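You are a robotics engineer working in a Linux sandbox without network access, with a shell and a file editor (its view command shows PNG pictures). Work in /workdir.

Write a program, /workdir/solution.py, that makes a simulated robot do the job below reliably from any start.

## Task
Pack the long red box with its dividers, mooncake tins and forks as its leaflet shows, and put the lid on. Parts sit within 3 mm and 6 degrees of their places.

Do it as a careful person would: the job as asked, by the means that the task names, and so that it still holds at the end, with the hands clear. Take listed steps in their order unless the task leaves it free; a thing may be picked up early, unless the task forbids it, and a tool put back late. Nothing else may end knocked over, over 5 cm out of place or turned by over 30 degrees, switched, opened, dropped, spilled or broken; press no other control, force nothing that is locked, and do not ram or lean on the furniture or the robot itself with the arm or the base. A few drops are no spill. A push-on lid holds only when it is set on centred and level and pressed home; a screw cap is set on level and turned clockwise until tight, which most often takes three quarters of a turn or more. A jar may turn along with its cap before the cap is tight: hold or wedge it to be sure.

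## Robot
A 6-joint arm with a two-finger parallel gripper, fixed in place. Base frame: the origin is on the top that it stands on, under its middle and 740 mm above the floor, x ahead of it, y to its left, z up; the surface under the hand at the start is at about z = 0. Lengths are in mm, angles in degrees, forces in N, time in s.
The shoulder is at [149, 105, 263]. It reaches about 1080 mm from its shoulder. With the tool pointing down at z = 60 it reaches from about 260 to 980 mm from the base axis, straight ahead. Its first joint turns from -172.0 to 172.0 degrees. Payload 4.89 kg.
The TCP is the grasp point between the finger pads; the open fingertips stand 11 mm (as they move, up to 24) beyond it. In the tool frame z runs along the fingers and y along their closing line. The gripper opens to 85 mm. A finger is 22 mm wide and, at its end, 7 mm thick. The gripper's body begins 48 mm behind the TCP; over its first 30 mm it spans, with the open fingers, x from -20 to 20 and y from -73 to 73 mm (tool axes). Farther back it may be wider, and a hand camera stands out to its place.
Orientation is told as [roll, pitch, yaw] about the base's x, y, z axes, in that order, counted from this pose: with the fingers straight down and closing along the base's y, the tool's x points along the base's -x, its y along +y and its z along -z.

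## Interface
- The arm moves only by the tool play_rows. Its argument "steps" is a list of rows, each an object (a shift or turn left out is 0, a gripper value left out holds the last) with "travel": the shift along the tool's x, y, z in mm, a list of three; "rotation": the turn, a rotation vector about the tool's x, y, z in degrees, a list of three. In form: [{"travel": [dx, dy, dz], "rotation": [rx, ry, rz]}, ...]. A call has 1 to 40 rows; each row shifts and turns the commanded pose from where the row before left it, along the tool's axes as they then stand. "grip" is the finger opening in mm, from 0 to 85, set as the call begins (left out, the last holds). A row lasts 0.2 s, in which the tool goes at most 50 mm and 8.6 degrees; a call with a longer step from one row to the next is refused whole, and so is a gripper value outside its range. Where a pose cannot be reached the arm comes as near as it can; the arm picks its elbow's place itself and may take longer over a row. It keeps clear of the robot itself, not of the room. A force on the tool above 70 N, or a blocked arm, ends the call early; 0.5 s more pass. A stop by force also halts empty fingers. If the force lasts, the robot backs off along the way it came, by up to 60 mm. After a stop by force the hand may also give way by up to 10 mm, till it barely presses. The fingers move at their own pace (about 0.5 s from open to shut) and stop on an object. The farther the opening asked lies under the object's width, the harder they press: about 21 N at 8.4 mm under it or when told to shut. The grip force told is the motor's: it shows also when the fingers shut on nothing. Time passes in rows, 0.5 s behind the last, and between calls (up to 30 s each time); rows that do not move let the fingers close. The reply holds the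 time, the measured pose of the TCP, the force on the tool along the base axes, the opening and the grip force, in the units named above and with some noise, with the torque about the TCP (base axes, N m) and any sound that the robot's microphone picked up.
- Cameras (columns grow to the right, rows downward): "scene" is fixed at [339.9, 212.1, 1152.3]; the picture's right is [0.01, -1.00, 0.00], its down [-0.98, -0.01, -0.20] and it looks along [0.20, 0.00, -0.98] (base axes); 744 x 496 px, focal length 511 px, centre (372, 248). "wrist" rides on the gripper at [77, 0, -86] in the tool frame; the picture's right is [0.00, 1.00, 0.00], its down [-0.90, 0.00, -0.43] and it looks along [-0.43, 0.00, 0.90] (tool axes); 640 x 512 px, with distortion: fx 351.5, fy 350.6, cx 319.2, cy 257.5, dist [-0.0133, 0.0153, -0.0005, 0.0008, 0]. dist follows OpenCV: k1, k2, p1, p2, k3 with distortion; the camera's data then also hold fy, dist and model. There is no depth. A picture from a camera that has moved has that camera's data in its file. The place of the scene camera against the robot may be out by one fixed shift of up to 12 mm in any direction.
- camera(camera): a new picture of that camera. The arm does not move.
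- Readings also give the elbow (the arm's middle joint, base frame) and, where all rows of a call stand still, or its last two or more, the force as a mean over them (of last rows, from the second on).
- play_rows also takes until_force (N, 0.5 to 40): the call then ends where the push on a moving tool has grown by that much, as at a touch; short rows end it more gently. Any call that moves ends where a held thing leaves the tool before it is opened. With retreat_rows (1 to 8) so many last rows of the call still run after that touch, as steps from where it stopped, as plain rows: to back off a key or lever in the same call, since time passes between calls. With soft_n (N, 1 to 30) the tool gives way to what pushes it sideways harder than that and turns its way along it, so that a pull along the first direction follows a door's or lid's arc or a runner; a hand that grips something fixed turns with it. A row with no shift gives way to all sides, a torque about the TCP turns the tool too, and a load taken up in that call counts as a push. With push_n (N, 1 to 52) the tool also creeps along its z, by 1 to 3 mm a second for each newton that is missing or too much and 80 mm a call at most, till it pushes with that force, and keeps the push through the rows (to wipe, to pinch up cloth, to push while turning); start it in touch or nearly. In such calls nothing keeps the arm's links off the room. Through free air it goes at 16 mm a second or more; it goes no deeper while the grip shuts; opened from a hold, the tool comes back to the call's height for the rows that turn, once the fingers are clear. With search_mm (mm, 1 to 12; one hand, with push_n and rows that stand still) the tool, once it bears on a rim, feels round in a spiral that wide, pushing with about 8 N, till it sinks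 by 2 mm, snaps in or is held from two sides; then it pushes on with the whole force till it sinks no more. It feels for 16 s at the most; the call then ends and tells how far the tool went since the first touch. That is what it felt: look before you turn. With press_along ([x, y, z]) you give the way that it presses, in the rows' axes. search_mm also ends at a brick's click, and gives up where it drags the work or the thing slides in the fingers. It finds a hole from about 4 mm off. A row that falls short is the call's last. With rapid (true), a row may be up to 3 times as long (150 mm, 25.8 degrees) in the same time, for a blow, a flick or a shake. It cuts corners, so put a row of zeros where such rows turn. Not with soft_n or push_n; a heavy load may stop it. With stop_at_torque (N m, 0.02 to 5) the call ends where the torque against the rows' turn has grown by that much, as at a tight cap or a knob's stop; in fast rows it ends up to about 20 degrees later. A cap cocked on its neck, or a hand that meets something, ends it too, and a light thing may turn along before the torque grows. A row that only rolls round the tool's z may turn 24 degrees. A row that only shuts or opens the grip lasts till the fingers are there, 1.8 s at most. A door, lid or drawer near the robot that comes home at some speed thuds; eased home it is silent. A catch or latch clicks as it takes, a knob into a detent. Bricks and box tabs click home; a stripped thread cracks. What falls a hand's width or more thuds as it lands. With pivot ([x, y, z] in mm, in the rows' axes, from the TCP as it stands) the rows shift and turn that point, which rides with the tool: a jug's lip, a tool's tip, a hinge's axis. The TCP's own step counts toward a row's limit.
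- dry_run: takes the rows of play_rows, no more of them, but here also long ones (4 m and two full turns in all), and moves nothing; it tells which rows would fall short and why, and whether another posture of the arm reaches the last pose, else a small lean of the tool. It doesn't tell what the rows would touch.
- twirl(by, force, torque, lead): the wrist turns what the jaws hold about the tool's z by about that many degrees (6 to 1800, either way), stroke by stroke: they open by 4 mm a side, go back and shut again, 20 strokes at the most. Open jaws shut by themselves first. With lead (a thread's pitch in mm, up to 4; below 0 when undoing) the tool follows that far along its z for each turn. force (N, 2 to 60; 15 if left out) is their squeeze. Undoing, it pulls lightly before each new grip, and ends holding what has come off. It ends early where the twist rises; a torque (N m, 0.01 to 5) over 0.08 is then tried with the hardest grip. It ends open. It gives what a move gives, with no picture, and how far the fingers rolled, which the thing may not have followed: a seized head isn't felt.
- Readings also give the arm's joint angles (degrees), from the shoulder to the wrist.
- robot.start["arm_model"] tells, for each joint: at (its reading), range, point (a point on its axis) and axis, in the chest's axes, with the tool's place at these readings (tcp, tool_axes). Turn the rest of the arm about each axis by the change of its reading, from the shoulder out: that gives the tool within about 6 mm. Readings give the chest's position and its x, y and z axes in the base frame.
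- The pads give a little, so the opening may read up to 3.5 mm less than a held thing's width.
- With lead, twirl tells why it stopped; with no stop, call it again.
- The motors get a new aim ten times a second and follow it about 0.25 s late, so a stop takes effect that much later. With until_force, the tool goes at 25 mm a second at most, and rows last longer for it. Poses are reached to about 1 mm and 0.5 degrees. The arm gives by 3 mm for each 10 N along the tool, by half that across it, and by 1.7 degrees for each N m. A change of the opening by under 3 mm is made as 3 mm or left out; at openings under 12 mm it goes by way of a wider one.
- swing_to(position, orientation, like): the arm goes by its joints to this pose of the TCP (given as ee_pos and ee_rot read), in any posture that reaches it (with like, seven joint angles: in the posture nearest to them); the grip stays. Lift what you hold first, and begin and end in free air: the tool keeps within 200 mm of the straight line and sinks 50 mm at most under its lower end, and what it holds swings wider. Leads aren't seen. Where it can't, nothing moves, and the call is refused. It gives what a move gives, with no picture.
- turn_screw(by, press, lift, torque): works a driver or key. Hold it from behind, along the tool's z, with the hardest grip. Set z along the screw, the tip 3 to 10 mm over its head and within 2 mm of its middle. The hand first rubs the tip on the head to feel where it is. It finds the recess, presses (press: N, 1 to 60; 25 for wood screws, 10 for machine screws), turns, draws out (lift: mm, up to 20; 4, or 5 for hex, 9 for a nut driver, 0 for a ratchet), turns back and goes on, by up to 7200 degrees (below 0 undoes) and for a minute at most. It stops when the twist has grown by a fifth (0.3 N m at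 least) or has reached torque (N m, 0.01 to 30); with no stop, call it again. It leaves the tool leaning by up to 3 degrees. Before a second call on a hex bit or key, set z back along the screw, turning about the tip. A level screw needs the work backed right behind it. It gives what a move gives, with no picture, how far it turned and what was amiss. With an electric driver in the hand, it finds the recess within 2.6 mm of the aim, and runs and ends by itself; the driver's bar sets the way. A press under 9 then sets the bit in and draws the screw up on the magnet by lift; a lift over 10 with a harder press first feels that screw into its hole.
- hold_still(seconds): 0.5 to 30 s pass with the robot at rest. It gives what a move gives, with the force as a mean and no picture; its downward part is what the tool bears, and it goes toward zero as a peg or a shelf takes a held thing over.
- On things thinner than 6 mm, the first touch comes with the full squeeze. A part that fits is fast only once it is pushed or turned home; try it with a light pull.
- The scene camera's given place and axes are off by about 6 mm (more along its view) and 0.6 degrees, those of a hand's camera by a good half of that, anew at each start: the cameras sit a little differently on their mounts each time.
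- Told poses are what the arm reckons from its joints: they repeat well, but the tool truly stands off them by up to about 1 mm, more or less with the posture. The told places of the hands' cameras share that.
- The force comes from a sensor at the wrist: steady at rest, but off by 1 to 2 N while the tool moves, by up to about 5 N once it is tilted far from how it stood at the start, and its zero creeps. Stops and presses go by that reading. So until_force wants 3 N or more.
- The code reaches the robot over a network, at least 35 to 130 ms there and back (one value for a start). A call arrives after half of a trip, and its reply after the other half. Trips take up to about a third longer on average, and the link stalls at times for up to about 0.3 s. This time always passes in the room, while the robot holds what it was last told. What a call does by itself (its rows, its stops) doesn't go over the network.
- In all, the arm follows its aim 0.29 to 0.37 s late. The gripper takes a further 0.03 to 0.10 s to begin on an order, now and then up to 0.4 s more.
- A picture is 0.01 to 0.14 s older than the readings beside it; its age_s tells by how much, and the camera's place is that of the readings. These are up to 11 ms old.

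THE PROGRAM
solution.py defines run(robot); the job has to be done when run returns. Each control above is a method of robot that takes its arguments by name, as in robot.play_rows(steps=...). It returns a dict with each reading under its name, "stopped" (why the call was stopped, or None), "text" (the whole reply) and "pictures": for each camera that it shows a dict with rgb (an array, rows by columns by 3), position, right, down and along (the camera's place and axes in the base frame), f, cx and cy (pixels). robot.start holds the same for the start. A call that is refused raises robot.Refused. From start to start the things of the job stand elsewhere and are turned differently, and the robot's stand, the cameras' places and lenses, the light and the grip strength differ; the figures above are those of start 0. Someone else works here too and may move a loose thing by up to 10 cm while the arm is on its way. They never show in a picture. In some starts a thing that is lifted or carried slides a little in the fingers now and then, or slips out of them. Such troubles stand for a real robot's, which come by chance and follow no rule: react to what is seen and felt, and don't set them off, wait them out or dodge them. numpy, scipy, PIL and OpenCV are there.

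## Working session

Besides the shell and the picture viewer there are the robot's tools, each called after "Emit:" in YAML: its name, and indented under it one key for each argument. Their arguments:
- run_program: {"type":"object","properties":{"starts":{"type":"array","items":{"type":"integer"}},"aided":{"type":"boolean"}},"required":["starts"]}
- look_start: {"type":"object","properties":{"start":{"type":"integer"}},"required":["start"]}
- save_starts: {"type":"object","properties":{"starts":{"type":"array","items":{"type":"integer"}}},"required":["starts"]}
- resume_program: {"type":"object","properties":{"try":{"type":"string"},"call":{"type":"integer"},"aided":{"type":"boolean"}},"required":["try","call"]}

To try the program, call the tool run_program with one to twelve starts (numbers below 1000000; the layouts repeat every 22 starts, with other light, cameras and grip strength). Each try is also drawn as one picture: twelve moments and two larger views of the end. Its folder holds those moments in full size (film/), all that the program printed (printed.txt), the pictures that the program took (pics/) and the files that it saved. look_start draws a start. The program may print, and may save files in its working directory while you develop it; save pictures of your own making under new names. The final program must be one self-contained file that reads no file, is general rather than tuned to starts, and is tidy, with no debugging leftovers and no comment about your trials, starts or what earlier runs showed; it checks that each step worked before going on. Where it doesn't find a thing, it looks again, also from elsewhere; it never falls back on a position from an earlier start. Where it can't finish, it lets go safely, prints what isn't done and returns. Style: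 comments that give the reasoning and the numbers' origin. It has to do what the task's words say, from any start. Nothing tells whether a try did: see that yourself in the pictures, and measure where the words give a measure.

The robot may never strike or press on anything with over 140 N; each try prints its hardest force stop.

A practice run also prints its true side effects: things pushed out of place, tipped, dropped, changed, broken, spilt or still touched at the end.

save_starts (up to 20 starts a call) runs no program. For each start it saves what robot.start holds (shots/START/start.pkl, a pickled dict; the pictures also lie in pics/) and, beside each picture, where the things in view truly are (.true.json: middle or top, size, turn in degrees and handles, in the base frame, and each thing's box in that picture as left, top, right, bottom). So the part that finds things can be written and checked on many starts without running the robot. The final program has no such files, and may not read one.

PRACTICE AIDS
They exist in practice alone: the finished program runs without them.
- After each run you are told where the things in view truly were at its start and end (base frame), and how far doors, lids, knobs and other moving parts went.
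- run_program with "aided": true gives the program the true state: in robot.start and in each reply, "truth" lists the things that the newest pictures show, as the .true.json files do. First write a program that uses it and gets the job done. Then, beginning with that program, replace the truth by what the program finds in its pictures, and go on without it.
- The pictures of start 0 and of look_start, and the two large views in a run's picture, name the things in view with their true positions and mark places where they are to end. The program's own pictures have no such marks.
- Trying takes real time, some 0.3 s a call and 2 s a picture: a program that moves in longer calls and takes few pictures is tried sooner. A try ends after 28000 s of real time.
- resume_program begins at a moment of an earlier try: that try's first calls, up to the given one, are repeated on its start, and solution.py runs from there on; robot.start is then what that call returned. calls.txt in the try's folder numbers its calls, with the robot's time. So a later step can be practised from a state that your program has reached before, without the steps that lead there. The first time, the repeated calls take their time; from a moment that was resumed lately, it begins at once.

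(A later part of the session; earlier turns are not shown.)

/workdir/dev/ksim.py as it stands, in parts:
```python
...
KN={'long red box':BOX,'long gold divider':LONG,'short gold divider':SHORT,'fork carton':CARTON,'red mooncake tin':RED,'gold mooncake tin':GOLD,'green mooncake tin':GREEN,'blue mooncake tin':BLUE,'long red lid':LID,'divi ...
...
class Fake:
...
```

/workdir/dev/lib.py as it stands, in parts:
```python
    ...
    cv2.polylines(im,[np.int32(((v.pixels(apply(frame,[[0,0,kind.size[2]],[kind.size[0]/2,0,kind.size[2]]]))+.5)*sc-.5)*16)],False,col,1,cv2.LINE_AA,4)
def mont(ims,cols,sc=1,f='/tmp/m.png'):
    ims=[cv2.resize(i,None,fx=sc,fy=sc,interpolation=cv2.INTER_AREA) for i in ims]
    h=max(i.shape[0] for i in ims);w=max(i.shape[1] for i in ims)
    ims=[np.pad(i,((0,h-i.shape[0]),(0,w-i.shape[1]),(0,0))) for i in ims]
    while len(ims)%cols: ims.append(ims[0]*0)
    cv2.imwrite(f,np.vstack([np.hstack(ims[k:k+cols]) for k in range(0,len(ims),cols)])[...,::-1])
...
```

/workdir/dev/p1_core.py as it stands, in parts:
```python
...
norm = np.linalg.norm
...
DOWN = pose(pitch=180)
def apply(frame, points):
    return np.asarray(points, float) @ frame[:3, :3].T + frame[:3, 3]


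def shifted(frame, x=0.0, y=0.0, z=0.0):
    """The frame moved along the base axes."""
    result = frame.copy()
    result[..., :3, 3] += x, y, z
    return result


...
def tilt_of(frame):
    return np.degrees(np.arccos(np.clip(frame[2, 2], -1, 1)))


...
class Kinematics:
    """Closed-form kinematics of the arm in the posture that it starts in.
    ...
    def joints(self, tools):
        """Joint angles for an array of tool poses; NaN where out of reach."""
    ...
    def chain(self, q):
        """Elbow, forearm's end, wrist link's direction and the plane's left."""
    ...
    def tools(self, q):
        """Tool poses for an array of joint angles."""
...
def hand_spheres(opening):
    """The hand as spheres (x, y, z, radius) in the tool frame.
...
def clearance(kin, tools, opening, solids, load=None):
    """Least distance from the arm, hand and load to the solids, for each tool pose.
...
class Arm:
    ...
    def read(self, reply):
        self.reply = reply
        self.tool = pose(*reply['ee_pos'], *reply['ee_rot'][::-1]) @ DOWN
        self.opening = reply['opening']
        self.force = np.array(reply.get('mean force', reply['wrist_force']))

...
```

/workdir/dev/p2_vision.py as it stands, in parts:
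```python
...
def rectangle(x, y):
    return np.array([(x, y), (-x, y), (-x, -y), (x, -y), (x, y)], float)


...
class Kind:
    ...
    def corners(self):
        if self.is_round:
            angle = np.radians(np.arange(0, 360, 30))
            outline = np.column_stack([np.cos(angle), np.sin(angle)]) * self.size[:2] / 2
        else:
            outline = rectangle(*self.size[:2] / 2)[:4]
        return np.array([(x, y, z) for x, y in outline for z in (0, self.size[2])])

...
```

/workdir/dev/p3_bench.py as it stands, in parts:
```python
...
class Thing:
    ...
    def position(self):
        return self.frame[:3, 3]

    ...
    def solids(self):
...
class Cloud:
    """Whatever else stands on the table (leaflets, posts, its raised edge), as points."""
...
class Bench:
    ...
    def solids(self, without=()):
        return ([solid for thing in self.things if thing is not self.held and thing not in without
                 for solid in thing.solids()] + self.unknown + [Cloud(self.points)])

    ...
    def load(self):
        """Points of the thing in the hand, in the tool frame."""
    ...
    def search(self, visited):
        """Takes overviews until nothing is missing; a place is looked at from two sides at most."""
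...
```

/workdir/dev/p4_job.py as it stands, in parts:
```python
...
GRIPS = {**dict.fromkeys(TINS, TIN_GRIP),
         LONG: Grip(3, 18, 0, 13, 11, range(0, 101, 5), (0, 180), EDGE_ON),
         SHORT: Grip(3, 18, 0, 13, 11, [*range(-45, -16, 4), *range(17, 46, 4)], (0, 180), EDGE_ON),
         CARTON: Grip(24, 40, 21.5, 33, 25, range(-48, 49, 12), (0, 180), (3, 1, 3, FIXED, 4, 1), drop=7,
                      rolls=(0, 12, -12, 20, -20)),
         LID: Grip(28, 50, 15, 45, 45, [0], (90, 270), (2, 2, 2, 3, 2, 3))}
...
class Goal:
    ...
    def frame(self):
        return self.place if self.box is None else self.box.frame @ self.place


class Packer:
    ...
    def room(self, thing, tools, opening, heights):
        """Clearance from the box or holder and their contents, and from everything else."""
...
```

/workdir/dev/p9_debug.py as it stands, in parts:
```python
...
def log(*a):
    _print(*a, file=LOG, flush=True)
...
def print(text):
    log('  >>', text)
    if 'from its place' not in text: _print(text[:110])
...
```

```bash
cd /workdir/dev; cat ksim.py; cat ed.py; cat sv.py; sed -n 310,338p p2_vision.py
```

```text
# kinematic dry run of the planner on the true layouts: ksim.py seed(0 = as is) layout...
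import sys,pickle,json,glob,time,types,os
src=''.join(open(f'/workdir/dev/{f}').read() for f in ('p1_core.py','p2_vision.py','p3_bench.py','p4_job.py')); exec(src)
np.set_printoptions(precision=0,suppress=True,linewidth=170)
KN={'long red box':BOX,'long gold divider':LONG,'short gold divider':SHORT,'fork carton':CARTON,'red mooncake tin':RED,'gold mooncake tin':GOLD,'green mooncake tin':GREEN,'blue mooncake tin':BLUE,'long red lid':LID,'divider holder':HOLDER}
def layout(s):
    T=[t for f in glob.glob(f'/workdir/shots/{s}/pics/*.true.json') for t in (lambda j: j['things'] if isinstance(j,dict) and 'things' in j else j)(json.load(open(f)))]
    T=list({(t['name'],tuple(t['centre'])):t for t in T}.values())
    L=[(KN[t['name']],pose(*t['centre'][:2],t['foot_top_z'][0],t['yaw']+(90 if KN[t['name']] in(CARTON,HOLDER) else 0))) for t in T if t['name'] in KN]
    h=[f for k,f in L if k is HOLDER] or [f@pose(0,-42,-5) for k,f in L if k is LONG]
    return [(k,f) for k,f in L if k not in (HOLDER,LONG,SHORT)]+[(HOLDER,h[0])]+[(k,h[0]@sl) for k,sl in HOLDER.slots]
class Dummy:
    def __init__(s,eye): s.eye=eye
    def hide(s,*a): pass
class Fake:
    Refused=KeyError
    def __init__(s,start):
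        s.start=start; s.tool=pose(*start['ee_pos'],*start['ee_rot'][::-1])@DOWN; s.open=85; s.rows=0; s.width=0; s.kin=Kinematics(start)
    def play_rows(s,steps,grip=None,**k):
        if grip is not None: s.open=max(grip,s.width)
        for r in steps:
            rot=r.get('rotation',[0,0,0]); assert norm(r['travel'])<=50 and norm(rot)<=8.6,r
            s.tool=s.tool@twist(np.r_[r['travel'],rot]); s.rows+=1
            if np.isnan(s.kin.joints(s.tool[None])).any(): NOTE.append(f'UNREACH {s.tool[:3,3]}')
        return dict(ee_pos=s.tool[:3,3].tolist(),ee_rot=Rotation.from_matrix((s.tool@inv(DOWN))[:3,:3]).as_euler('xyz',degrees=True).tolist(),opening=s.open,wrist_force=[0,0,0],stopped=None)
def look(self,past_load=True):
    if self.held is not None: self.held.frame=self.arm.tool@self.held.in_hand
    return Dummy((self.arm.tool@self.camera)[:3,3])
Bench.look=look; Bench.confirm=lambda *a:True; Bench.recognise=lambda *a:True; Bench.survey=lambda s:None
Packer.in_hand=lambda s,t:s.bench.look(); Packer.is_placed=lambda s,t,p,v:s.error(t,p)[0]<1 and s.error(t,p)[1]<1
Arm.feel=lambda s,g,st,l=0:not s.play(line(s.tool,g,10))
_take=Packer.take;_put=Packer.put
def take(s,t,h):
    s.arm.robot.width=GRIPS[t.kind].width; lean=tilt_of(h@DOWN); off=norm((h@pose(z=fingertip(GRIPS[t.kind].width)))[:2,3])
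    if lean>15 or t.kind is CARTON and off>10: NOTE.append(f'{t.kind} lean {lean:.0f} off {off:.0f}')
    try: _take(s,t,h)
    except Trouble: NOTE.append(f'take {t.kind} {t.position}'); raise
def put(s,t,g,*a):
    if g.box is None: NOTE.append(f'regrip {t.kind}')
    _put(s,t,g,*a); s.arm.robot.width=0
Packer.take=take;Packer.put=put
def build(s,seed):
    start=pickle.load(open(f'/workdir/shots/{s}/start.pkl','rb')); P=Packer(Fake(start)); b=P.bench; b.unknown=[]
    G=np.eye(4)
    if seed:
        rng=np.random.default_rng(seed*100+s); G=pose(*rng.uniform(-40,40,2),0)@pose(*b.middle[:2],0,rng.uniform(-8,8))@pose(*-b.middle[:2])
    b.things=[Thing(k,G@f) for k,f in layout(s)]
    st=[f for f in sorted(glob.glob(f'/workdir/runs/*/state*.pkl'),key=os.path.getmtime) if int(f.split('_start')[1].split('/')[0])%22==s]
    if st: b.points=apply(G,pickle.load(open(st[-1],'rb'))['points']); b.drop_points()
    return P
if __name__=='__main__':
  seed=int(sys.argv[1]); out=print
  for s in map(int,sys.argv[2:]) if len(sys.argv)>2 else range(22):
    NOTE=[]; print=lambda *a:NOTE.append(' '.join(map(str,a))); t=time.time(); P=build(s,seed)
    try: P.run(); r='ok'
    except Trouble as e: r=f'FAIL {e}'
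    out(s,r,f'{time.time()-t:.0f}s pts {len(P.bench.points)} rows {P.arm.robot.rows}',list(dict.fromkeys(NOTE))[:7],flush=True)
def sub(f,a,b,n=1):
    s=open(f).read(); assert s.count(a)>=1,(f,a); assert n==0 or s.count(a)==n,(f,a,s.count(a)); open(f,'w').write(s.replace(a,b))
def between(f,a,b,new):
    s=open(f).read(); i=s.index(a); j=s.index(b,i) if b else len(s); open(f,'w').write(s[:i]+new+s[j:])
# usage: sv.py cols scale [-o] run:p,p,p ...   (-o: overlay believed outlines)
import sys; sys.path.insert(0,'/workdir/dev')
from lib import *
a=sys.argv[1:]; cols,sc=int(a[0]),float(a[1]); over='-o' in a; ims=[]
for spec in [x for x in a[2:] if x!='-o']:
    run,ps=spec.split(':')
    for p in map(int,ps.split(',')):
        v,s=runview(run,p,over); im=show(v) if over else np.uint8(v.image[...,:3])
        im=cv2.resize(im,None,fx=sc,fy=sc,interpolation=cv2.INTER_CUBIC if sc>1 else cv2.INTER_AREA)
        if over:
            for k,f in s['things']:
                if (apply(inv(v.camera),apply(f,k.corners()))[:,2]>5).all(): draw(im,v,k,f,sc=sc)
        cv2.putText(im,f'{run} p{p}',(3,14),0,.5,(0,255,255),1); ims.append(im)
mont(ims,cols)
    def __init__(self, lettering):
        super().__init__('fork carton', (122, 24, 38), (235, 220, 185), (170, 60, 50),
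                         [(0.8, [rectangle(58.4, 9.5)]), (1.6, strokes(lettering))], 0.5)
        # Scaled down, faint patterns sink into what counts as noise.
        self.pattern.features = lambda rgb, seen: relief(0.3 * self.inkiness(rgb), seen, 0.8, 3)

    def inkiness(self, rgb):
        redness = np.float32([1, -1.1, 0])
        return rgb @ redness / (self.contrast @ redness)


class Plain(Kind):
    """A thing that is measured by the outline of its blocks."""

    GOOD = 0.55             # share of the outline that is found within a pixel
    HEIGHT = FIXED          # how far its height may seem off

    def __init__(self, name, size, colour, channel, blocks=None):
        """channel weighs red, green and blue so that the thing outshines what is round it;
        blocks holds the lowest and the highest corner of each."""
        super().__init__(name, size, colour)
        self.channel = np.float32(channel)
        self.blocks = np.array(blocks or [self.corners()[[4, 1]]], float)
        edges = []
        for number, (low, high) in enumerate(self.blocks):
            for axis, first, second in itertools.product(range(3), (-1, 1), (-1, 1)):
                along, a, b = np.roll(np.eye(3), -axis, 0) * [[1], [first], [second]]
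                half = (high - low) / 2
                # Each sample is averaged along its edge and stays off the corners.
```

```bash
cd /workdir/dev; cat > /tmp/a.py <<'E'
exec(open('/workdir/dev/lib.py').read())
for run in ('022_start37','020_start15'):
    V=pickle.load(open(f'/workdir/runs/{run}/views.pkl','rb'))
    seen={}
    for i,v in enumerate(V):
        for t in v['truth'] or []:
            if 'tin' in t['name']:
                key=(t['name'],round(t['centre'][0]/10),round(t['centre'][1]/10))
                if key not in seen and t['centre'][2]<22: seen[key]=i; print(run,i,t['name'],t['centre'])
E
python /tmp/a.py; python - <<'E'
import pickle,numpy as np
exec(open('/workdir/dev/p1_core.py').read())
s=pickle.load(open('/workdir/shots/15/start.pkl','rb'))
k=Kinematics(s); print(k.origin,k.upper,k.fore,k.link,k.offset,k.hand,k.limits)
E
```

```text
022_start37 0 red mooncake tin [967.0, -408.0, 21.0]
022_start37 0 red mooncake tin [632.0, -74.0, 21.0]
022_start37 0 gold mooncake tin [725.0, -162.0, 21.0]
022_start37 0 gold mooncake tin [1010.0, -311.0, 21.0]
022_start37 0 green mooncake tin [679.0, -434.0, 21.0]
022_start37 0 green mooncake tin [852.0, -171.0, 21.0]
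022_start37 0 blue mooncake tin [856.0, -250.0, 21.0]
022_start37 0 blue mooncake tin [779.0, -564.0, 21.0]
020_start15 0 red mooncake tin [967.0, -408.0, 21.0]
020_start15 0 red mooncake tin [632.0, -74.0, 21.0]
020_start15 0 gold mooncake tin [725.0, -163.0, 21.0]
020_start15 0 gold mooncake tin [1010.0, -312.0, 21.0]
020_start15 0 green mooncake tin [679.0, -434.0, 21.0]
020_start15 0 green mooncake tin [852.0, -171.0, 21.0]
020_start15 0 blue mooncake tin [856.0, -251.0, 21.0]
020_start15 0 blue mooncake tin [779.0, -564.0, 21.0]
[ 60.    0.  263.1] 425.0328410044976 392.00258222755343 100.05431919839434 133.9997 242.13011893604067 [[-167.  167.]
 [ -92.  109.]
 [  12.  156.]
 [ -63.  270.]
 [-167.  167.]
 [-172.  172.]]
```

View /workdir/runs/022_start37/film.png

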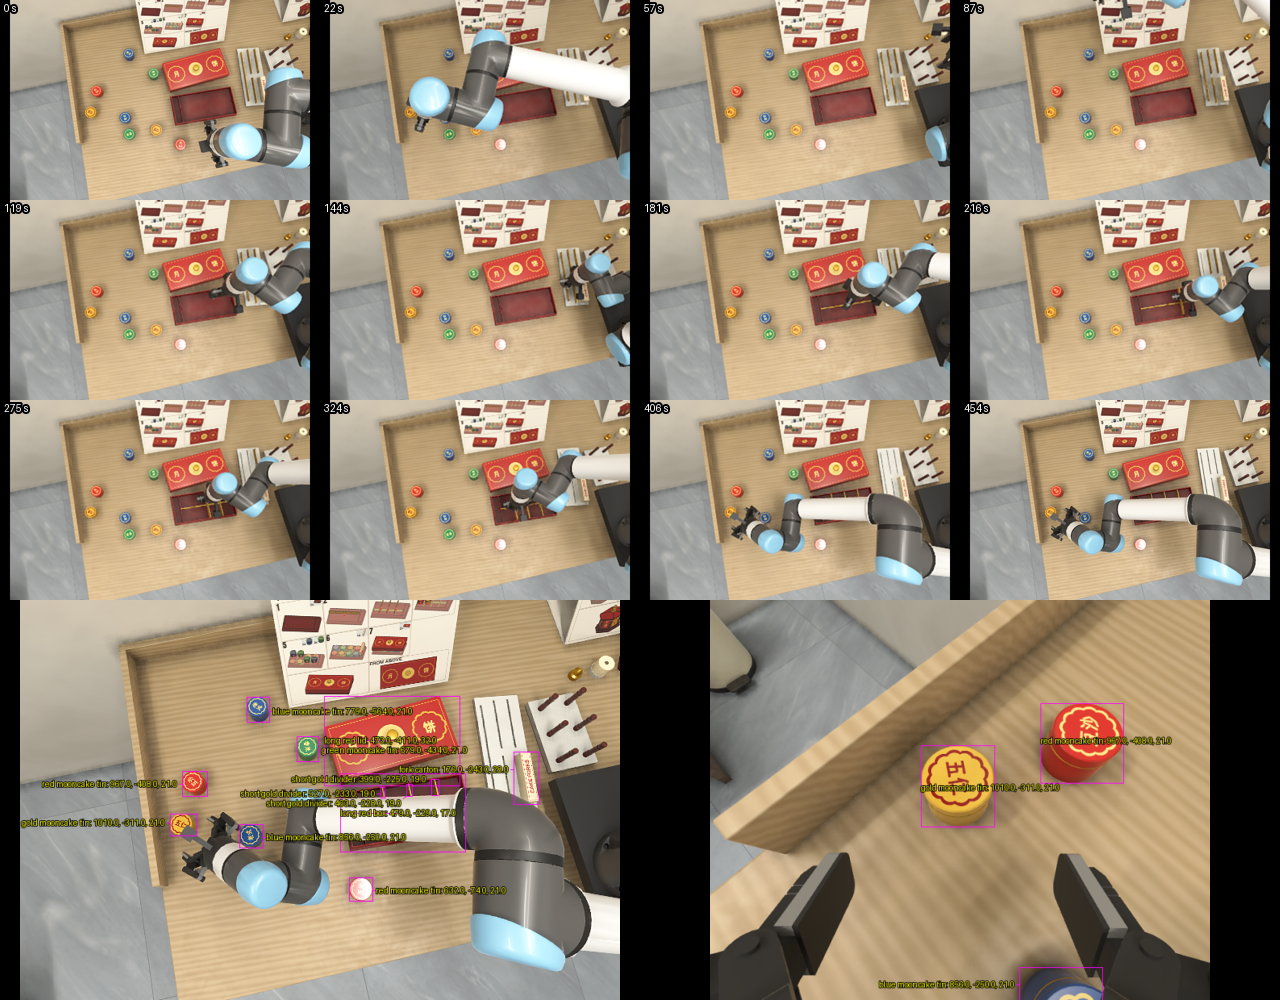

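```bash
cd /workdir/dev; cat > st.py <<'E'
# load a Packer from a saved state: P=load(run,file)
import sys; sys.argv=sys.argv[:1]
exec(open('/workdir/dev/ksim.py').read().split("if __name__")[0])
KIND={k.name:k for k in KN.values()}
NOTE=[]
def load(run,n=None):
    fs=sorted(glob.glob(f'/workdir/runs/{run}/state*.pkl'),key=lambda f:int(f.split('state')[1][:-4]))
    s=pickle.load(open(fs[-1] if n is None else f'/workdir/runs/{run}/state{n}.pkl','rb'))
    st=int(run.split('_start')[1])
    start=pickle.load(open(f'/workdir/shots/{st%22}/start.pkl','rb')); P=Packer(Fake(start)); b=P.bench; b.unknown=[]
    b.things=[Thing(KIND[n],f) for n,f in s['things']]; b.points=s['points'].astype(float); b.middle=s['middle']; b.start=s['start']
    P.arm.tool=P.arm.robot.tool=s['tool']
    return P
E
cat > /tmp/a.py <<'E'
exec(open('/workdir/dev/st.py').read())
P=load('022_start37'); b=P.bench
t=[t for t in b.things if t.position[0]>1000][0]
g=GRIPS[t.kind]; tools=t.frame@g.holds
ex,ro=P.room(t,tools,g.wide,(0,16,32,50))
print((ex>.8).sum(),ro[ex>.8].max())
d=norm(b.points[:,:2]-t.position[:2],axis=1); print(b.points[d<60][:40:2].tolist())
for h in (0,16,32,50): 
    ok=~np.isnan(P.arm.kin.joints(shifted(tools,z=h))[:,0]); print(h,ok.sum(),sorted(set(np.round([tilt_of(x@DOWN) for x in tools[ok]]))))
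k=np.where(ex>.8)[0]
for i in k[np.argsort(-ro[k])][:5]:
    print(round(tilt_of(tools[i]@DOWN)),[ (o.kind.name,round(clearance(P.arm.kin,tools[i:i+1],68,o.solids())[0])) for o in b.things if o is not t and clearance(P.arm.kin,tools[i:i+1],68,o.solids())[0]<15], clearance(P.arm.kin,tools[i:i+1],68,[Cloud(b.points)]))
E
python /tmp/a.py
```

```text
58 -14.021294742311653
[[1056.0, -312.0, 64.0], [1060.0, -340.0, 52.0], [1060.0, -332.0, 56.0], [1060.0, -332.0, 64.0], [1060.0, -324.0, 48.0], [1060.0, -324.0, 64.0], [1060.0, -312.0, 60.0], [1060.0, -296.0, 40.0], [1060.0, -288.0, 64.0], [1064.0, -336.0, 52.0], [1064.0, -336.0, 60.0], [1064.0, -332.0, 60.0], [1064.0, -328.0, 48.0], [1064.0, -324.0, 44.0], [1064.0, -324.0, 64.0], [1064.0, -320.0, 64.0], [1064.0, -312.0, 64.0], [1064.0, -308.0, 60.0], [1064.0, -300.0, 40.0], [1064.0, -300.0, 48.0]]
0 58 [np.float64(20.0), np.float64(30.0), np.float64(40.0)]
16 58 [np.float64(20.0), np.float64(30.0), np.float64(40.0)]
32 58 [np.float64(20.0), np.float64(30.0), np.float64(40.0)]
50 58 [np.float64(20.0), np.float64(30.0), np.float64(40.0)]
40 [('blue tin', 6)] [24.]
40 [('blue tin', 6)] [18.]
40 [('blue tin', 14)] [-13.]
40 [] [-13.]
40 [('blue tin', 7)] [-0.]
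```

```bash
cd /workdir/dev; grep -A1 "take.*gold tin at \[10" ../runs/020_start15/log.txt | cut -c1-150; cat >> /tmp/a.py <<'E'
for i in k[np.argsort(-ro[k])][:3]:
  for h in (0,16,32,50):
    T=shifted(tools[i],z=h); sp=hand_spheres(68); c=apply(T,sp[:,:3]); d,j=cKDTree(b.points).query(c); m=(d-sp[:,3]).argmin()
    q=P.arm.kin.joints(T[None]); el,en,_,left=P.arm.kin.chain(q)
    print(h,clearance(P.arm.kin,T[None],68,[Cloud(b.points)]),sp[m],b.points[j[m]],(d-sp[:,3]).min().round(), en)
import matplotlib; matplotlib.use('Agg'); import matplotlib.pyplot as plt
fig,ax=plt.subplots(1,2,figsize=(13,6))
for a,run in zip(ax,('022_start37','022_start35')):
    b=load(run).bench
    sc=a.scatter(*b.points[:,:2].T,c=b.points[:,2],s=2,cmap='jet',vmin=30,vmax=260); a.set_aspect(1)
    for t in b.things: c=t.corners()[1::2]; a.fill(*c[:,:2].T,fill=False)
plt.colorbar(sc); plt.tight_layout(); plt.savefig('/tmp/m.png',dpi=90)
E
python /tmp/a.py | tail -12
```

```text
take #272 t=537.7 cpu=121 gold tin at [1009.7 -310.8   -0. ] yaw 144.6 hold [ 6.6  2.7 53.9] yaw -158 lean 20
  #275 camera wrist p83
0 [24.] [-10.  40.  16.   1.] [1060. -280.   56.] 27.0 [[ 735. -321.  175.]]
16 [11.] [-10.  40.  16.   1.] [1060. -272.   60.] 27.0 [[ 735. -321.  191.]]
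32 [-2.] [-10.  40.  16.   1.] [1060. -288.   64.] 31.0 [[ 735. -321.  207.]]
50 [-14.] [ 0. 40. 16.  1.] [1060. -268.   64.] 43.0 [[ 735. -321.  225.]]
0 [18.] [   0.    0. -242.   58.] [ 796. -308.  240.] 21.0 [[ 723. -337.  175.]]
16 [8.] [   0.    0. -242.   58.] [ 796. -308.  240.] 22.0 [[ 723. -337.  191.]]
32 [-4.] [   0.    0. -242.   58.] [ 796. -308.  240.] 27.0 [[ 723. -337.  207.]]
50 [-17.] [   0.    0. -242.   58.] [ 796. -308.  240.] 35.0 [[ 723. -337.  225.]]
0 [-13.] [   0.    0. -242.   58.] [ 796. -308.  240.] -10.0 [[ 707. -372.  178.]]
16 [-11.] [   0.    0. -242.   58.] [ 796. -308.  240.] -8.0 [[ 707. -372.  194.]]
32 [-8.] [   0.    0. -242.   58.] [ 796. -308.  240.] -1.0 [[ 707. -372.  210.]]
50 [-20.] [   0.    0. -242.   58.] [ 796. -308.  240.] 11.0 [[ 707. -372.  228.]]Traceback (most recent call last):
  File "/tmp/a.py", line 18, in <module>
    import matplotlib; matplotlib.use('Agg'); import matplotlib.pyplot as plt
    ^^^^^^^^^^^^^^^^^
ModuleNotFoundError: No module named 'matplotlib'
```

View /tmp/m.png

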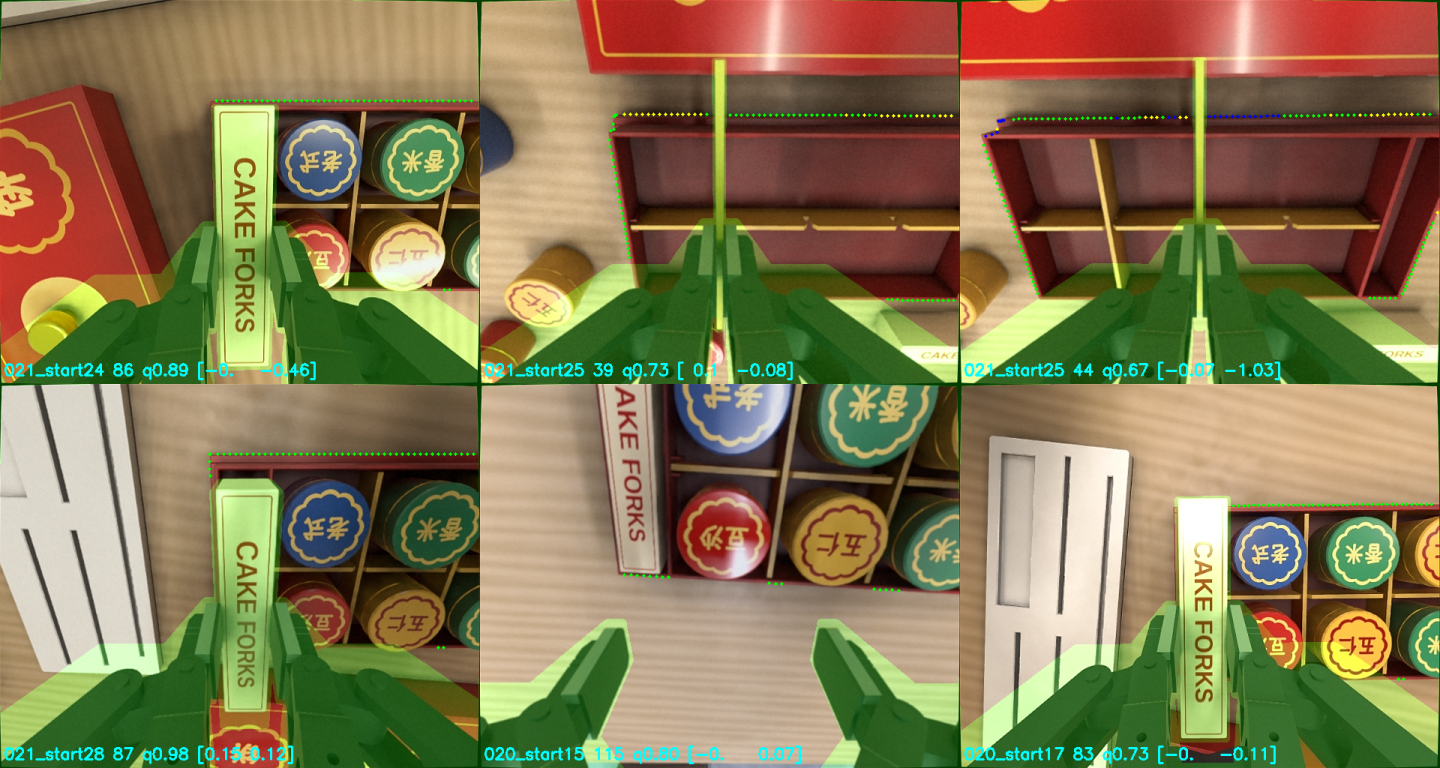

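```bash
cd /workdir/dev; cat > cl.py <<'E'
import sys; runs=sys.argv[1:]
exec(open('/workdir/dev/st.py').read())
ims=[]
for run in runs:
    b=load(run).bench; im=np.full((420,420,3),255,np.uint8)
    def px(p): return np.int32((np.array(p)[...,:2]-b.middle[:2])*[.27,-.27]+210)
    P=b.points[np.argsort(b.points[:,2])]
    col=cv2.applyColorMap(np.uint8((P[:,2]-30)/260*255).reshape(-1,1),cv2.COLORMAP_JET)[:,0]
    for p,c in zip(px(P),col): cv2.circle(im,tuple(map(int,p)),1,tuple(map(int,c)),-1)
    for t in b.things: cv2.polylines(im,[px(t.corners()[1::2])],True,(0,0,0),1)
    cv2.circle(im,tuple(map(int,px([60,0]))),20,(0,0,0),1)
    cv2.putText(im,run,(3,14),0,.5,(0,0,0),1); cv2.rectangle(im,(0,0),(419,419),(0,0,0)); ims.append(im)
while len(ims)%4: ims.append(ims[0]*0)
cv2.imwrite('/tmp/m.png',np.vstack([np.hstack(ims[k:k+4]) for k in range(0,len(ims),4)]))
E
python cl.py 022_start37 022_start35 022_start{22,32,33,34,36,38,39,40} 021_start{23,24}
```

```text
(no output)
```

View /tmp/m.png

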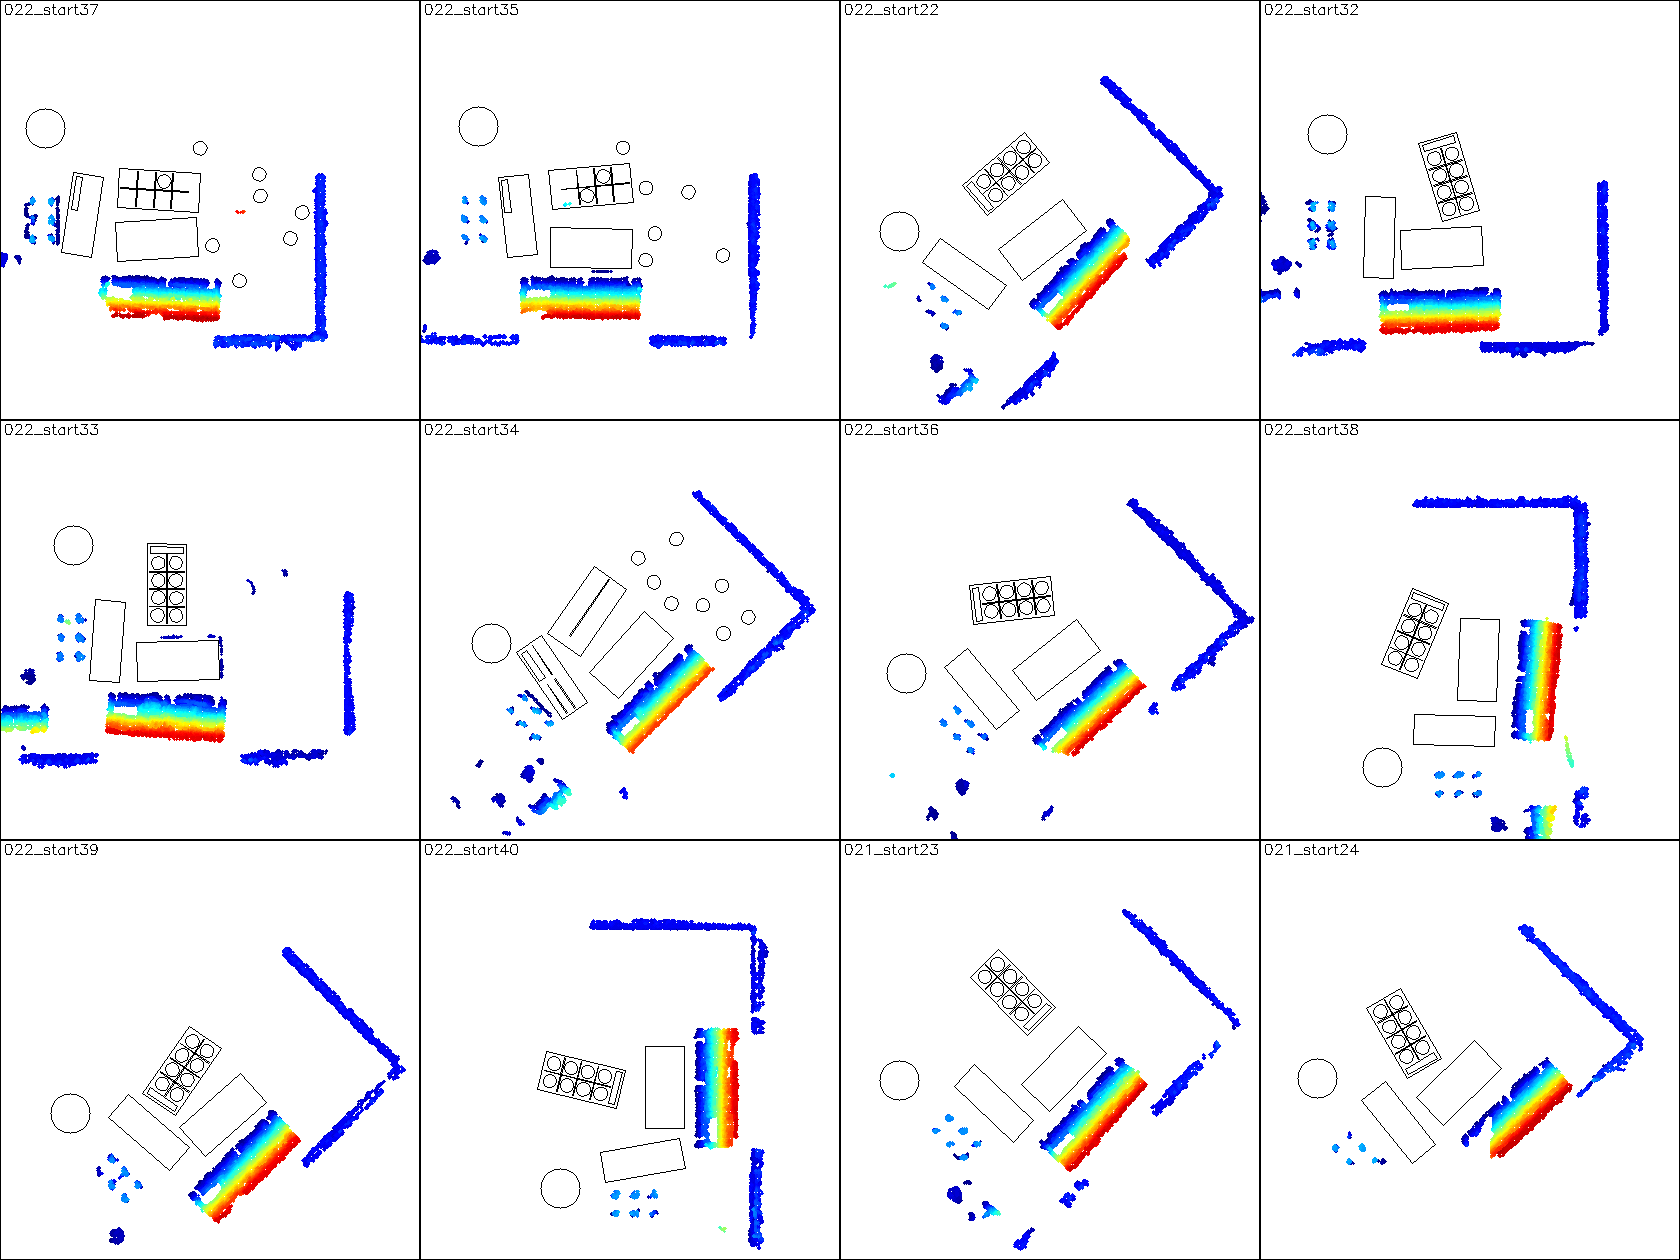

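```bash
cd /workdir/dev; cat t4.py; python t4.py 022_start38 36 37 38 39 40 41 42 43; python sv.py 4 0.6 -o 022_start38:36,37,38,39,40,41,42,43; sed -n '/p42/,/pack/p' ../runs/022_start38/log.txt | cut -c1-200 | head -24
```

```text
from lib import *
run=sys.argv[1]
for p in map(int,sys.argv[2:]):
    v,s=runview(run,p); box=[f for k,f in s['things'] if k is BOX][0]; k,h=s['things'][s['held'][0]] if s['held'] else (None,None)
    o=[]
    for t in s['truth']:
        if t['name']=='long red box': o.append(('box',apply(inv(box),t['centre']),t['yaw'],round(yaw_of(box),1)))
        if k is not None and KN.get(t['name']) is k and norm(np.array(t['centre'])-h[:3,3])<30: o.append(('held',apply(inv(h),t['centre']),t['tilt'],'padx',apply(inv(s['held'][1]),(0,0,15))[0].round(),'yaw in box',round(yaw_of(inv(box)@h))))
    print(p,o)
36 [('box', array([ 0.66,  0.66, 17.  ]), 68.0, np.float64(67.8)), ('held', array([-0.5 , -0.07,  1.34]), 0, 'padx', np.float64(19.0), 'yaw in box', 90)]
37 [('box', array([ 0.66,  0.66, 17.  ]), 68.0, np.float64(67.8)), ('held', array([-1.52, -0.08, -0.66]), 3, 'padx', np.float64(17.0), 'yaw in box', 90)]
38 [('box', array([-0.16, -0.82, 17.  ]), 68.0, np.float64(67.8)), ('held', array([ 1.26, -0.19, -3.33]), 13, 'padx', np.float64(17.0), 'yaw in box', 90)]
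39 [('box', array([-0.16, -0.82, 17.  ]), 68.0, np.float64(67.8)), ('held', array([ 6.9 , -0.02, -3.59]), 13, 'padx', np.float64(23.0), 'yaw in box', 90)]
40 [('box', array([-0.22,  0.1 , 17.  ]), 68.0, np.float64(68.0)), ('held', array([ 6.9 ,  0.19, -2.39]), 13, 'padx', np.float64(23.0), 'yaw in box', 90)]
41 [('box', array([-0.22,  0.1 , 17.  ]), 68.0, np.float64(68.0)), ('held', array([ 5.52, -0.31, -1.99]), 13, 'padx', np.float64(22.0), 'yaw in box', 90)]
42 [('box', array([-0.35,  0.2 , 17.  ]), 68.0, np.float64(68.0)), ('held', array([ 5.69,  0.18, -1.79]), 13, 'padx', np.float64(22.0), 'yaw in box', 90)]
43 [('box', array([-0.35,  0.2 , 17.  ]), 68.0, np.float64(68.0)), ('held', array([ 5.69,  0.08, -1.29]), 13, 'padx', np.float64(22.0), 'yaw in box', 90)]
  #137 camera wrist p42
    fit[<genexpr>] short divider q=0.75 d=[ 0.3 -0.1 -0.   0.  -0.   0. ] sd=[0.1 0.1 0.  0.  0.  0.1]
  #139 camera wrist p43
    fit[confirm] box q=1.00 d=[-0.1  0.6 -0.  -0.   0.  -0. ] sd=[0.1 0.  0.  0.  0.  0. ]
  #148 play_rows t=269.7 pos=[128.1, 432.8, 70.6] open=3.2 F=[0.0, -0.2, 1.1] stopped=stopped in row 4: FORCE heard=None []
  #149 play_rows t=270.8 pos=[128.0, 432.4, 70.3] open=2.9 F=[0.4, 0.1, 2.0] stopped=stopped in row 3: FORCE heard=None []
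level #150 t=272.9 cpu=47 
  #152 play_rows t=278.9 pos=[259.3, 596.7, 79.7] open=2.9 F=[-0.3, -0.1, 1.3] stopped=stopped in row 15: FORCE heard=None []
  #153 play_rows t=280.3 pos=[258.9, 595.7, 78.8] open=2.9 F=[-0.1, 0.5, 2.2] stopped=stopped in row 4: FORCE heard=None []
  TROUBLE in put: the short divider caught on something
  >> Trying again: the short divider caught on something
recover #154 t=282.0 cpu=47 open 2.9 at [258.8 595.4  98.2]
put #155 t=283.5 cpu=47 open 2.9 grip 29.1
  #157 camera wrist p44
    fit[<genexpr>] short divider q=0.75 d=[ 2.9 -0.5  0.  -0.   0.   0.1] sd=[0.1 0.1 0.  0.  0.  0.1]
  #159 camera wrist p45
    fit[confirm] box q=1.00 d=[ 0.4  0.2 -0.  -0.   0.  -0.2] sd=[0.1 0.  0.  0.  0.  0. ]
  #168 play_rows t=305.8 pos=[129.3, 431.5, 51.6] open=2.9 F=[0.3, 0.2, 2.2] stopped=stopped in row 15: FORCE heard=None []
  #169 play_rows t=307.0 pos=[129.2, 431.5, 51.6] open=2.9 F=[0.0, -0.2, 2.5] stopped=stopped in row 3: FORCE heard=None []
locate #171 t=310.6 cpu=47 short divider at [149.3 424.2   6. ] yaw 157.8
  #174 camera wrist p46
    fit[confirm] short divider q=1.00 d=[ 0.   0.5 -0.  -0.  -0.   0. ] sd=[4.  0.  0.  0.  0.  0.1]
    fit[confirm] box q=0.99 d=[-0.5 -1.2 -0.  -0.   0.   0.2] sd=[0. 0. 0. 0. 0. 0.]
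    fit[is_placed] short divider q=1.00 d=[-0.  -0.5  0.  -0.1  0.  -0.2] sd=[0.5 0.  0.  0.1 0.  0.1]
```

View /tmp/m.png

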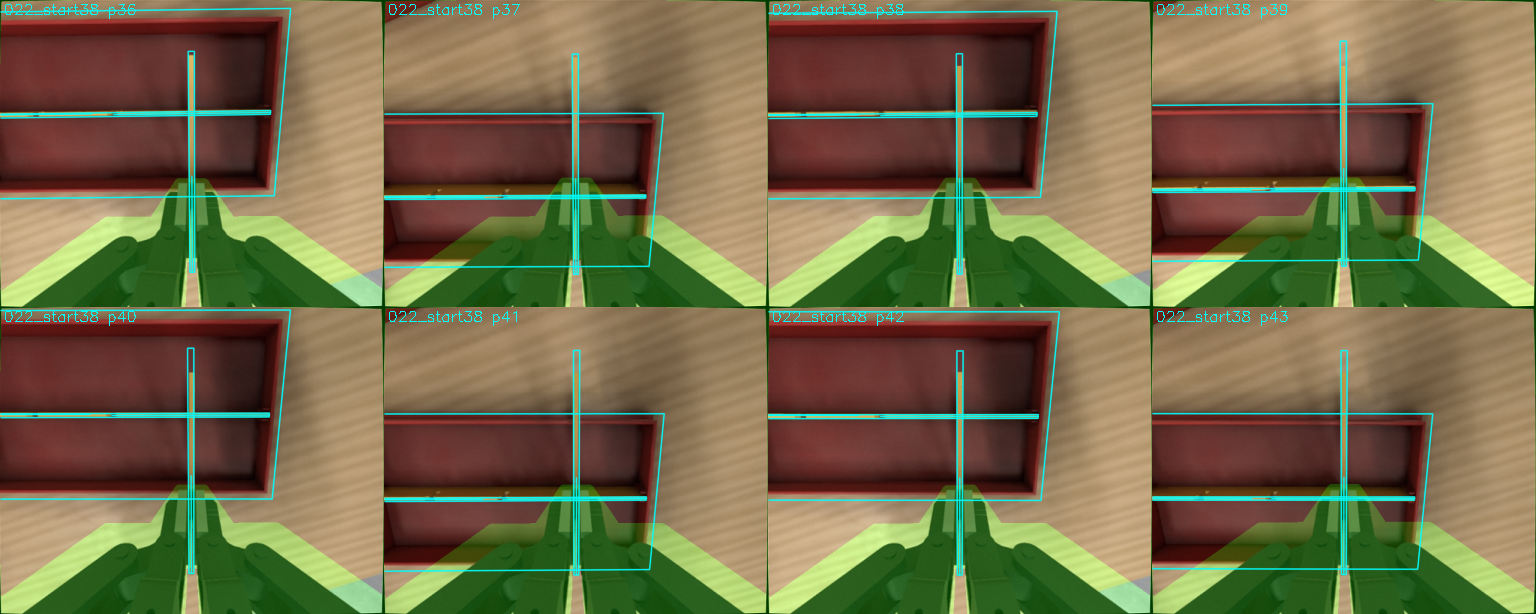

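```bash
cd /workdir/runs; for f in $(grep -l "leaves\|left the\|slipped" */log.txt); do echo "== $f"; grep -B12 "leaves\|left the\|slipped" $f | grep "^take\|^put\|leaves\|left the\|slipped" | cut -c1-230|tail -3; done 2>/dev/null | head -60
```

```text
== 015_start4/log.txt
take #344 t=643.6 cpu=71 green tin at [ 756.8 -459.2   -0. ] yaw 61.1 hold [-0.   0.  51.4] yaw -30 lean 0
  #354 play_rows t=663.0 pos=[757.2, -459.3, 79.7] open=40.8 F=[-0.1, 0.5, -0.2] stopped=stopped in row 6: the held thing left the tool; the commanded pose is now the measured one heard=None []
  TROUBLE in take: a move ended early: stopped in row 6: the held thing left the tool; the commanded pose is now the measured one
== 021_start29/log.txt
  #220 play_rows t=414.0 pos=[101.0, 850.2, 118.8] open=41.1 F=[-0.4, 0.1, -0.6] stopped=stopped in row 5: the held thing left the tool; the commanded pose is now the measured one heard=None []
  TROUBLE in put: a move ended early: stopped in row 5: the held thing left the tool; the commanded pose is now the measured one
  >> Trying again: a move ended early: stopped in row 5: the held thing left the tool; the commanded pose is now the measured one
== 021_start30/log.txt
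  #443 play_rows t=823.0 pos=[483.9, -441.3, 99.9] open=14.8 F=[0.7, -0.3, 0.4] stopped=stopped in row 7: the held thing left the tool; the commanded pose is now the measured one heard=None []
  TROUBLE in take: a move ended early: stopped in row 7: the held thing left the tool; the commanded pose is now the measured one
  >> Trying again: a move ended early: stopped in row 7: the held thing left the tool; the commanded pose is now the measured one
== 022_start22/log.txt
  #335 play_rows t=591.1 pos=[634.1, 246.8, 120.1] open=41.2 F=[0.7, 0.1, 1.8] stopped=stopped in row 9: the held thing left the tool; the commanded pose is now the measured one heard=None []
  TROUBLE in put: a move ended early: stopped in row 9: the held thing left the tool; the commanded pose is now the measured one
  >> Trying again: a move ended early: stopped in row 9: the held thing left the tool; the commanded pose is now the measured one
== 022_start32/log.txt
  #203 play_rows t=393.4 pos=[474.1, -152.1, 79.6] open=40.9 F=[0.8, 0.1, -0.4] stopped=stopped in row 10: the held thing left the tool; the commanded pose is now the measured one heard=None []
  TROUBLE in put: a guarded move ended: stopped in row 10: the held thing left the tool; the commanded pose is now the measured one
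  >> Trying again: a guarded move ended: stopped in row 10: the held thing left the tool; the commanded pose is now the measured one
== 022_start33/log.txt
  #72 play_rows t=124.2 pos=[231.0, -399.3, 103.5] open=0.0 F=[-0.4, 0.1, -0.3] stopped=stopped in row 4: the held thing left the tool; the commanded pose is now the measured one heard=None []
  TROUBLE in put: a move ended early: stopped in row 4: the held thing left the tool; the commanded pose is now the measured one
  >> Trying again: a move ended early: stopped in row 4: the held thing left the tool; the commanded pose is now the measured one
== 022_start34/log.txt
  #89 play_rows t=153.2 pos=[426.4, 65.3, 104.3] open=0.0 F=[0.5, 0.6, -0.3] stopped=stopped in row 9: the held thing left the tool; the commanded pose is now the measured one heard=None []
  TROUBLE in put: a move ended early: stopped in row 9: the held thing left the tool; the commanded pose is now the measured one
  >> Trying again: a move ended early: stopped in row 9: the held thing left the tool; the commanded pose is now the measured one
== 022_start38/log.txt
  #349 play_rows t=642.2 pos=[227.8, 486.1, 119.3] open=41.3 F=[-0.3, 0.2, 0.0] stopped=stopped in row 9: the held thing left the tool; the commanded pose is now the measured one heard=None []
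  TROUBLE in put: a move ended early: stopped in row 9: the held thing left the tool; the commanded pose is now the measured one
  >> Trying again: a move ended early: stopped in row 9: the held thing left the tool; the commanded pose is now the measured one
```

```bash
cd /workdir/dev; cat > dr.py <<'E'
# for each slip-out: where it was taken, where it slipped, how it lay afterwards
from lib import *
import re
for run in sys.argv[1:]:
    L=open(f'/workdir/runs/{run}/log.txt').read().split('\n'); V=pickle.load(open(f'/workdir/runs/{run}/views.pkl','rb'))
    for i,l in enumerate(L):
        if 'left the tool' in l and l.startswith('  #'):
            n=int(l.split()[0][1:]); tk=[x for x in L[:i] if x.startswith('take')][-1]; pos=np.array(eval(re.search(r'pos=(\[.*?\])',l)[1]))
            name=re.search(r'cpu=\d+ (.*) at',tk)[1]
            v=[v for v in V if v['n']>n and v['truth']][0]
            c=[t for t in v['truth'] if KN.get(t['name']) is KIND[name]]; t=min(c,key=lambda t:norm(np.array(t['centre'][:2])-pos[:2])) if c else None
            print(run,name,'taken',re.search(r'at (\[.*?\])',tk)[1],'call +',n-int(tk.split()[1][1:]),'tool',pos,'->',t and (t['centre'],t['tilt'],t['yaw']))
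E
python dr.py 021_start29 021_start30 022_start{22,32,33,34,38}; python - <<'E'
import pickle
V=pickle.load(open('/workdir/runs/022_start34/views.pkl','rb'))
print([t for t in V[-1]['truth'] if 'short' in t['name'] or 'box' in t['name']])
E
grep -n "camera wrist" ../runs/022_start34/log.txt | tail -12 | tr '\n' ' '
```

```text
021_start29 gold tin taken [ 93.6 900.4   0. ] call + 11 tool [101.  850.2 118.8] -> ([77.0, 902.0, 21.0], 0, 118.0)
021_start30 lid taken [ 483.6 -440.2    0. ] call + 10 tool [ 483.9 -441.3   99.9] -> ([484.0, -440.0, 32.0], 0, -180.0)
022_start22 green tin taken [820.8 284.8   0. ] call + 11 tool [634.1 246.8 120.1] -> ([693.0, 246.0, 21.0], 0, 179.0)
022_start32 gold tin taken [ 782.8 -230.1    0. ] call + 18 tool [ 474.1 -152.1   79.6] -> ([474.0, -153.0, 27.0], 0, 109.0)
022_start33 long divider taken [ 229.7 -357.3    5. ] call + 11 tool [ 231.  -399.3  103.5] -> ([230.0, -357.0, 18.0], 1, -94.0)
022_start34 short divider taken [247.8 -60.5   5. ] call + 11 tool [426.4  65.3 104.3] -> ([335.0, 22.0, 36.0], 90, -48.0)
022_start38 blue tin taken [432.6 623.    0. ] call + 11 tool [227.8 486.1 119.3] -> ([306.0, 536.0, 21.0], 0, 121.0)
[{'name': 'long red box', 'centre': [414.0, 120.0, 17.0], 'size': [302.0, 145.0, 34.0], 'yaw': -125.0, 'tilt': 0, 'foot_top_z': [0.0, 34.0]}, {'name': 'short gold divider', 'centre': [335.0, 22.0, 36.0], 'size': [128.0, 3.0, 26.0], 'yaw': -48.0, 'tilt': 90, 'foot_top_z': [34.0, 37.0]}, {'name': 'short gold divider', 'centre': [333.0, -184.0, 18.0], 'size': [128.0, 3.0, 26.0], 'yaw': -56.0, 'tilt': 0, 'foot_top_z': [5.0, 31.0]}, {'name': 'short gold divider', 'centre': [304.0, -203.0, 18.0], 'size': [128.0, 3.0, 26.0], 'yaw': -56.0, 'tilt': 0, 'foot_top_z': [5.0, 31.0]}]
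85:  #108 camera wrist p36 91:  #111 camera wrist p37 97:  #116 camera wrist p38 103:  #119 camera wrist p39 109:  #124 camera wrist p40 115:  #127 camera wrist p41 121:  #132 camera wrist p42 127:  #135 camera wrist p43 133:  #140 camera wrist p44 139:  #143 camera wrist p45 145:  #148 camera wrist p46 151:  #151 camera wrist p47 
```

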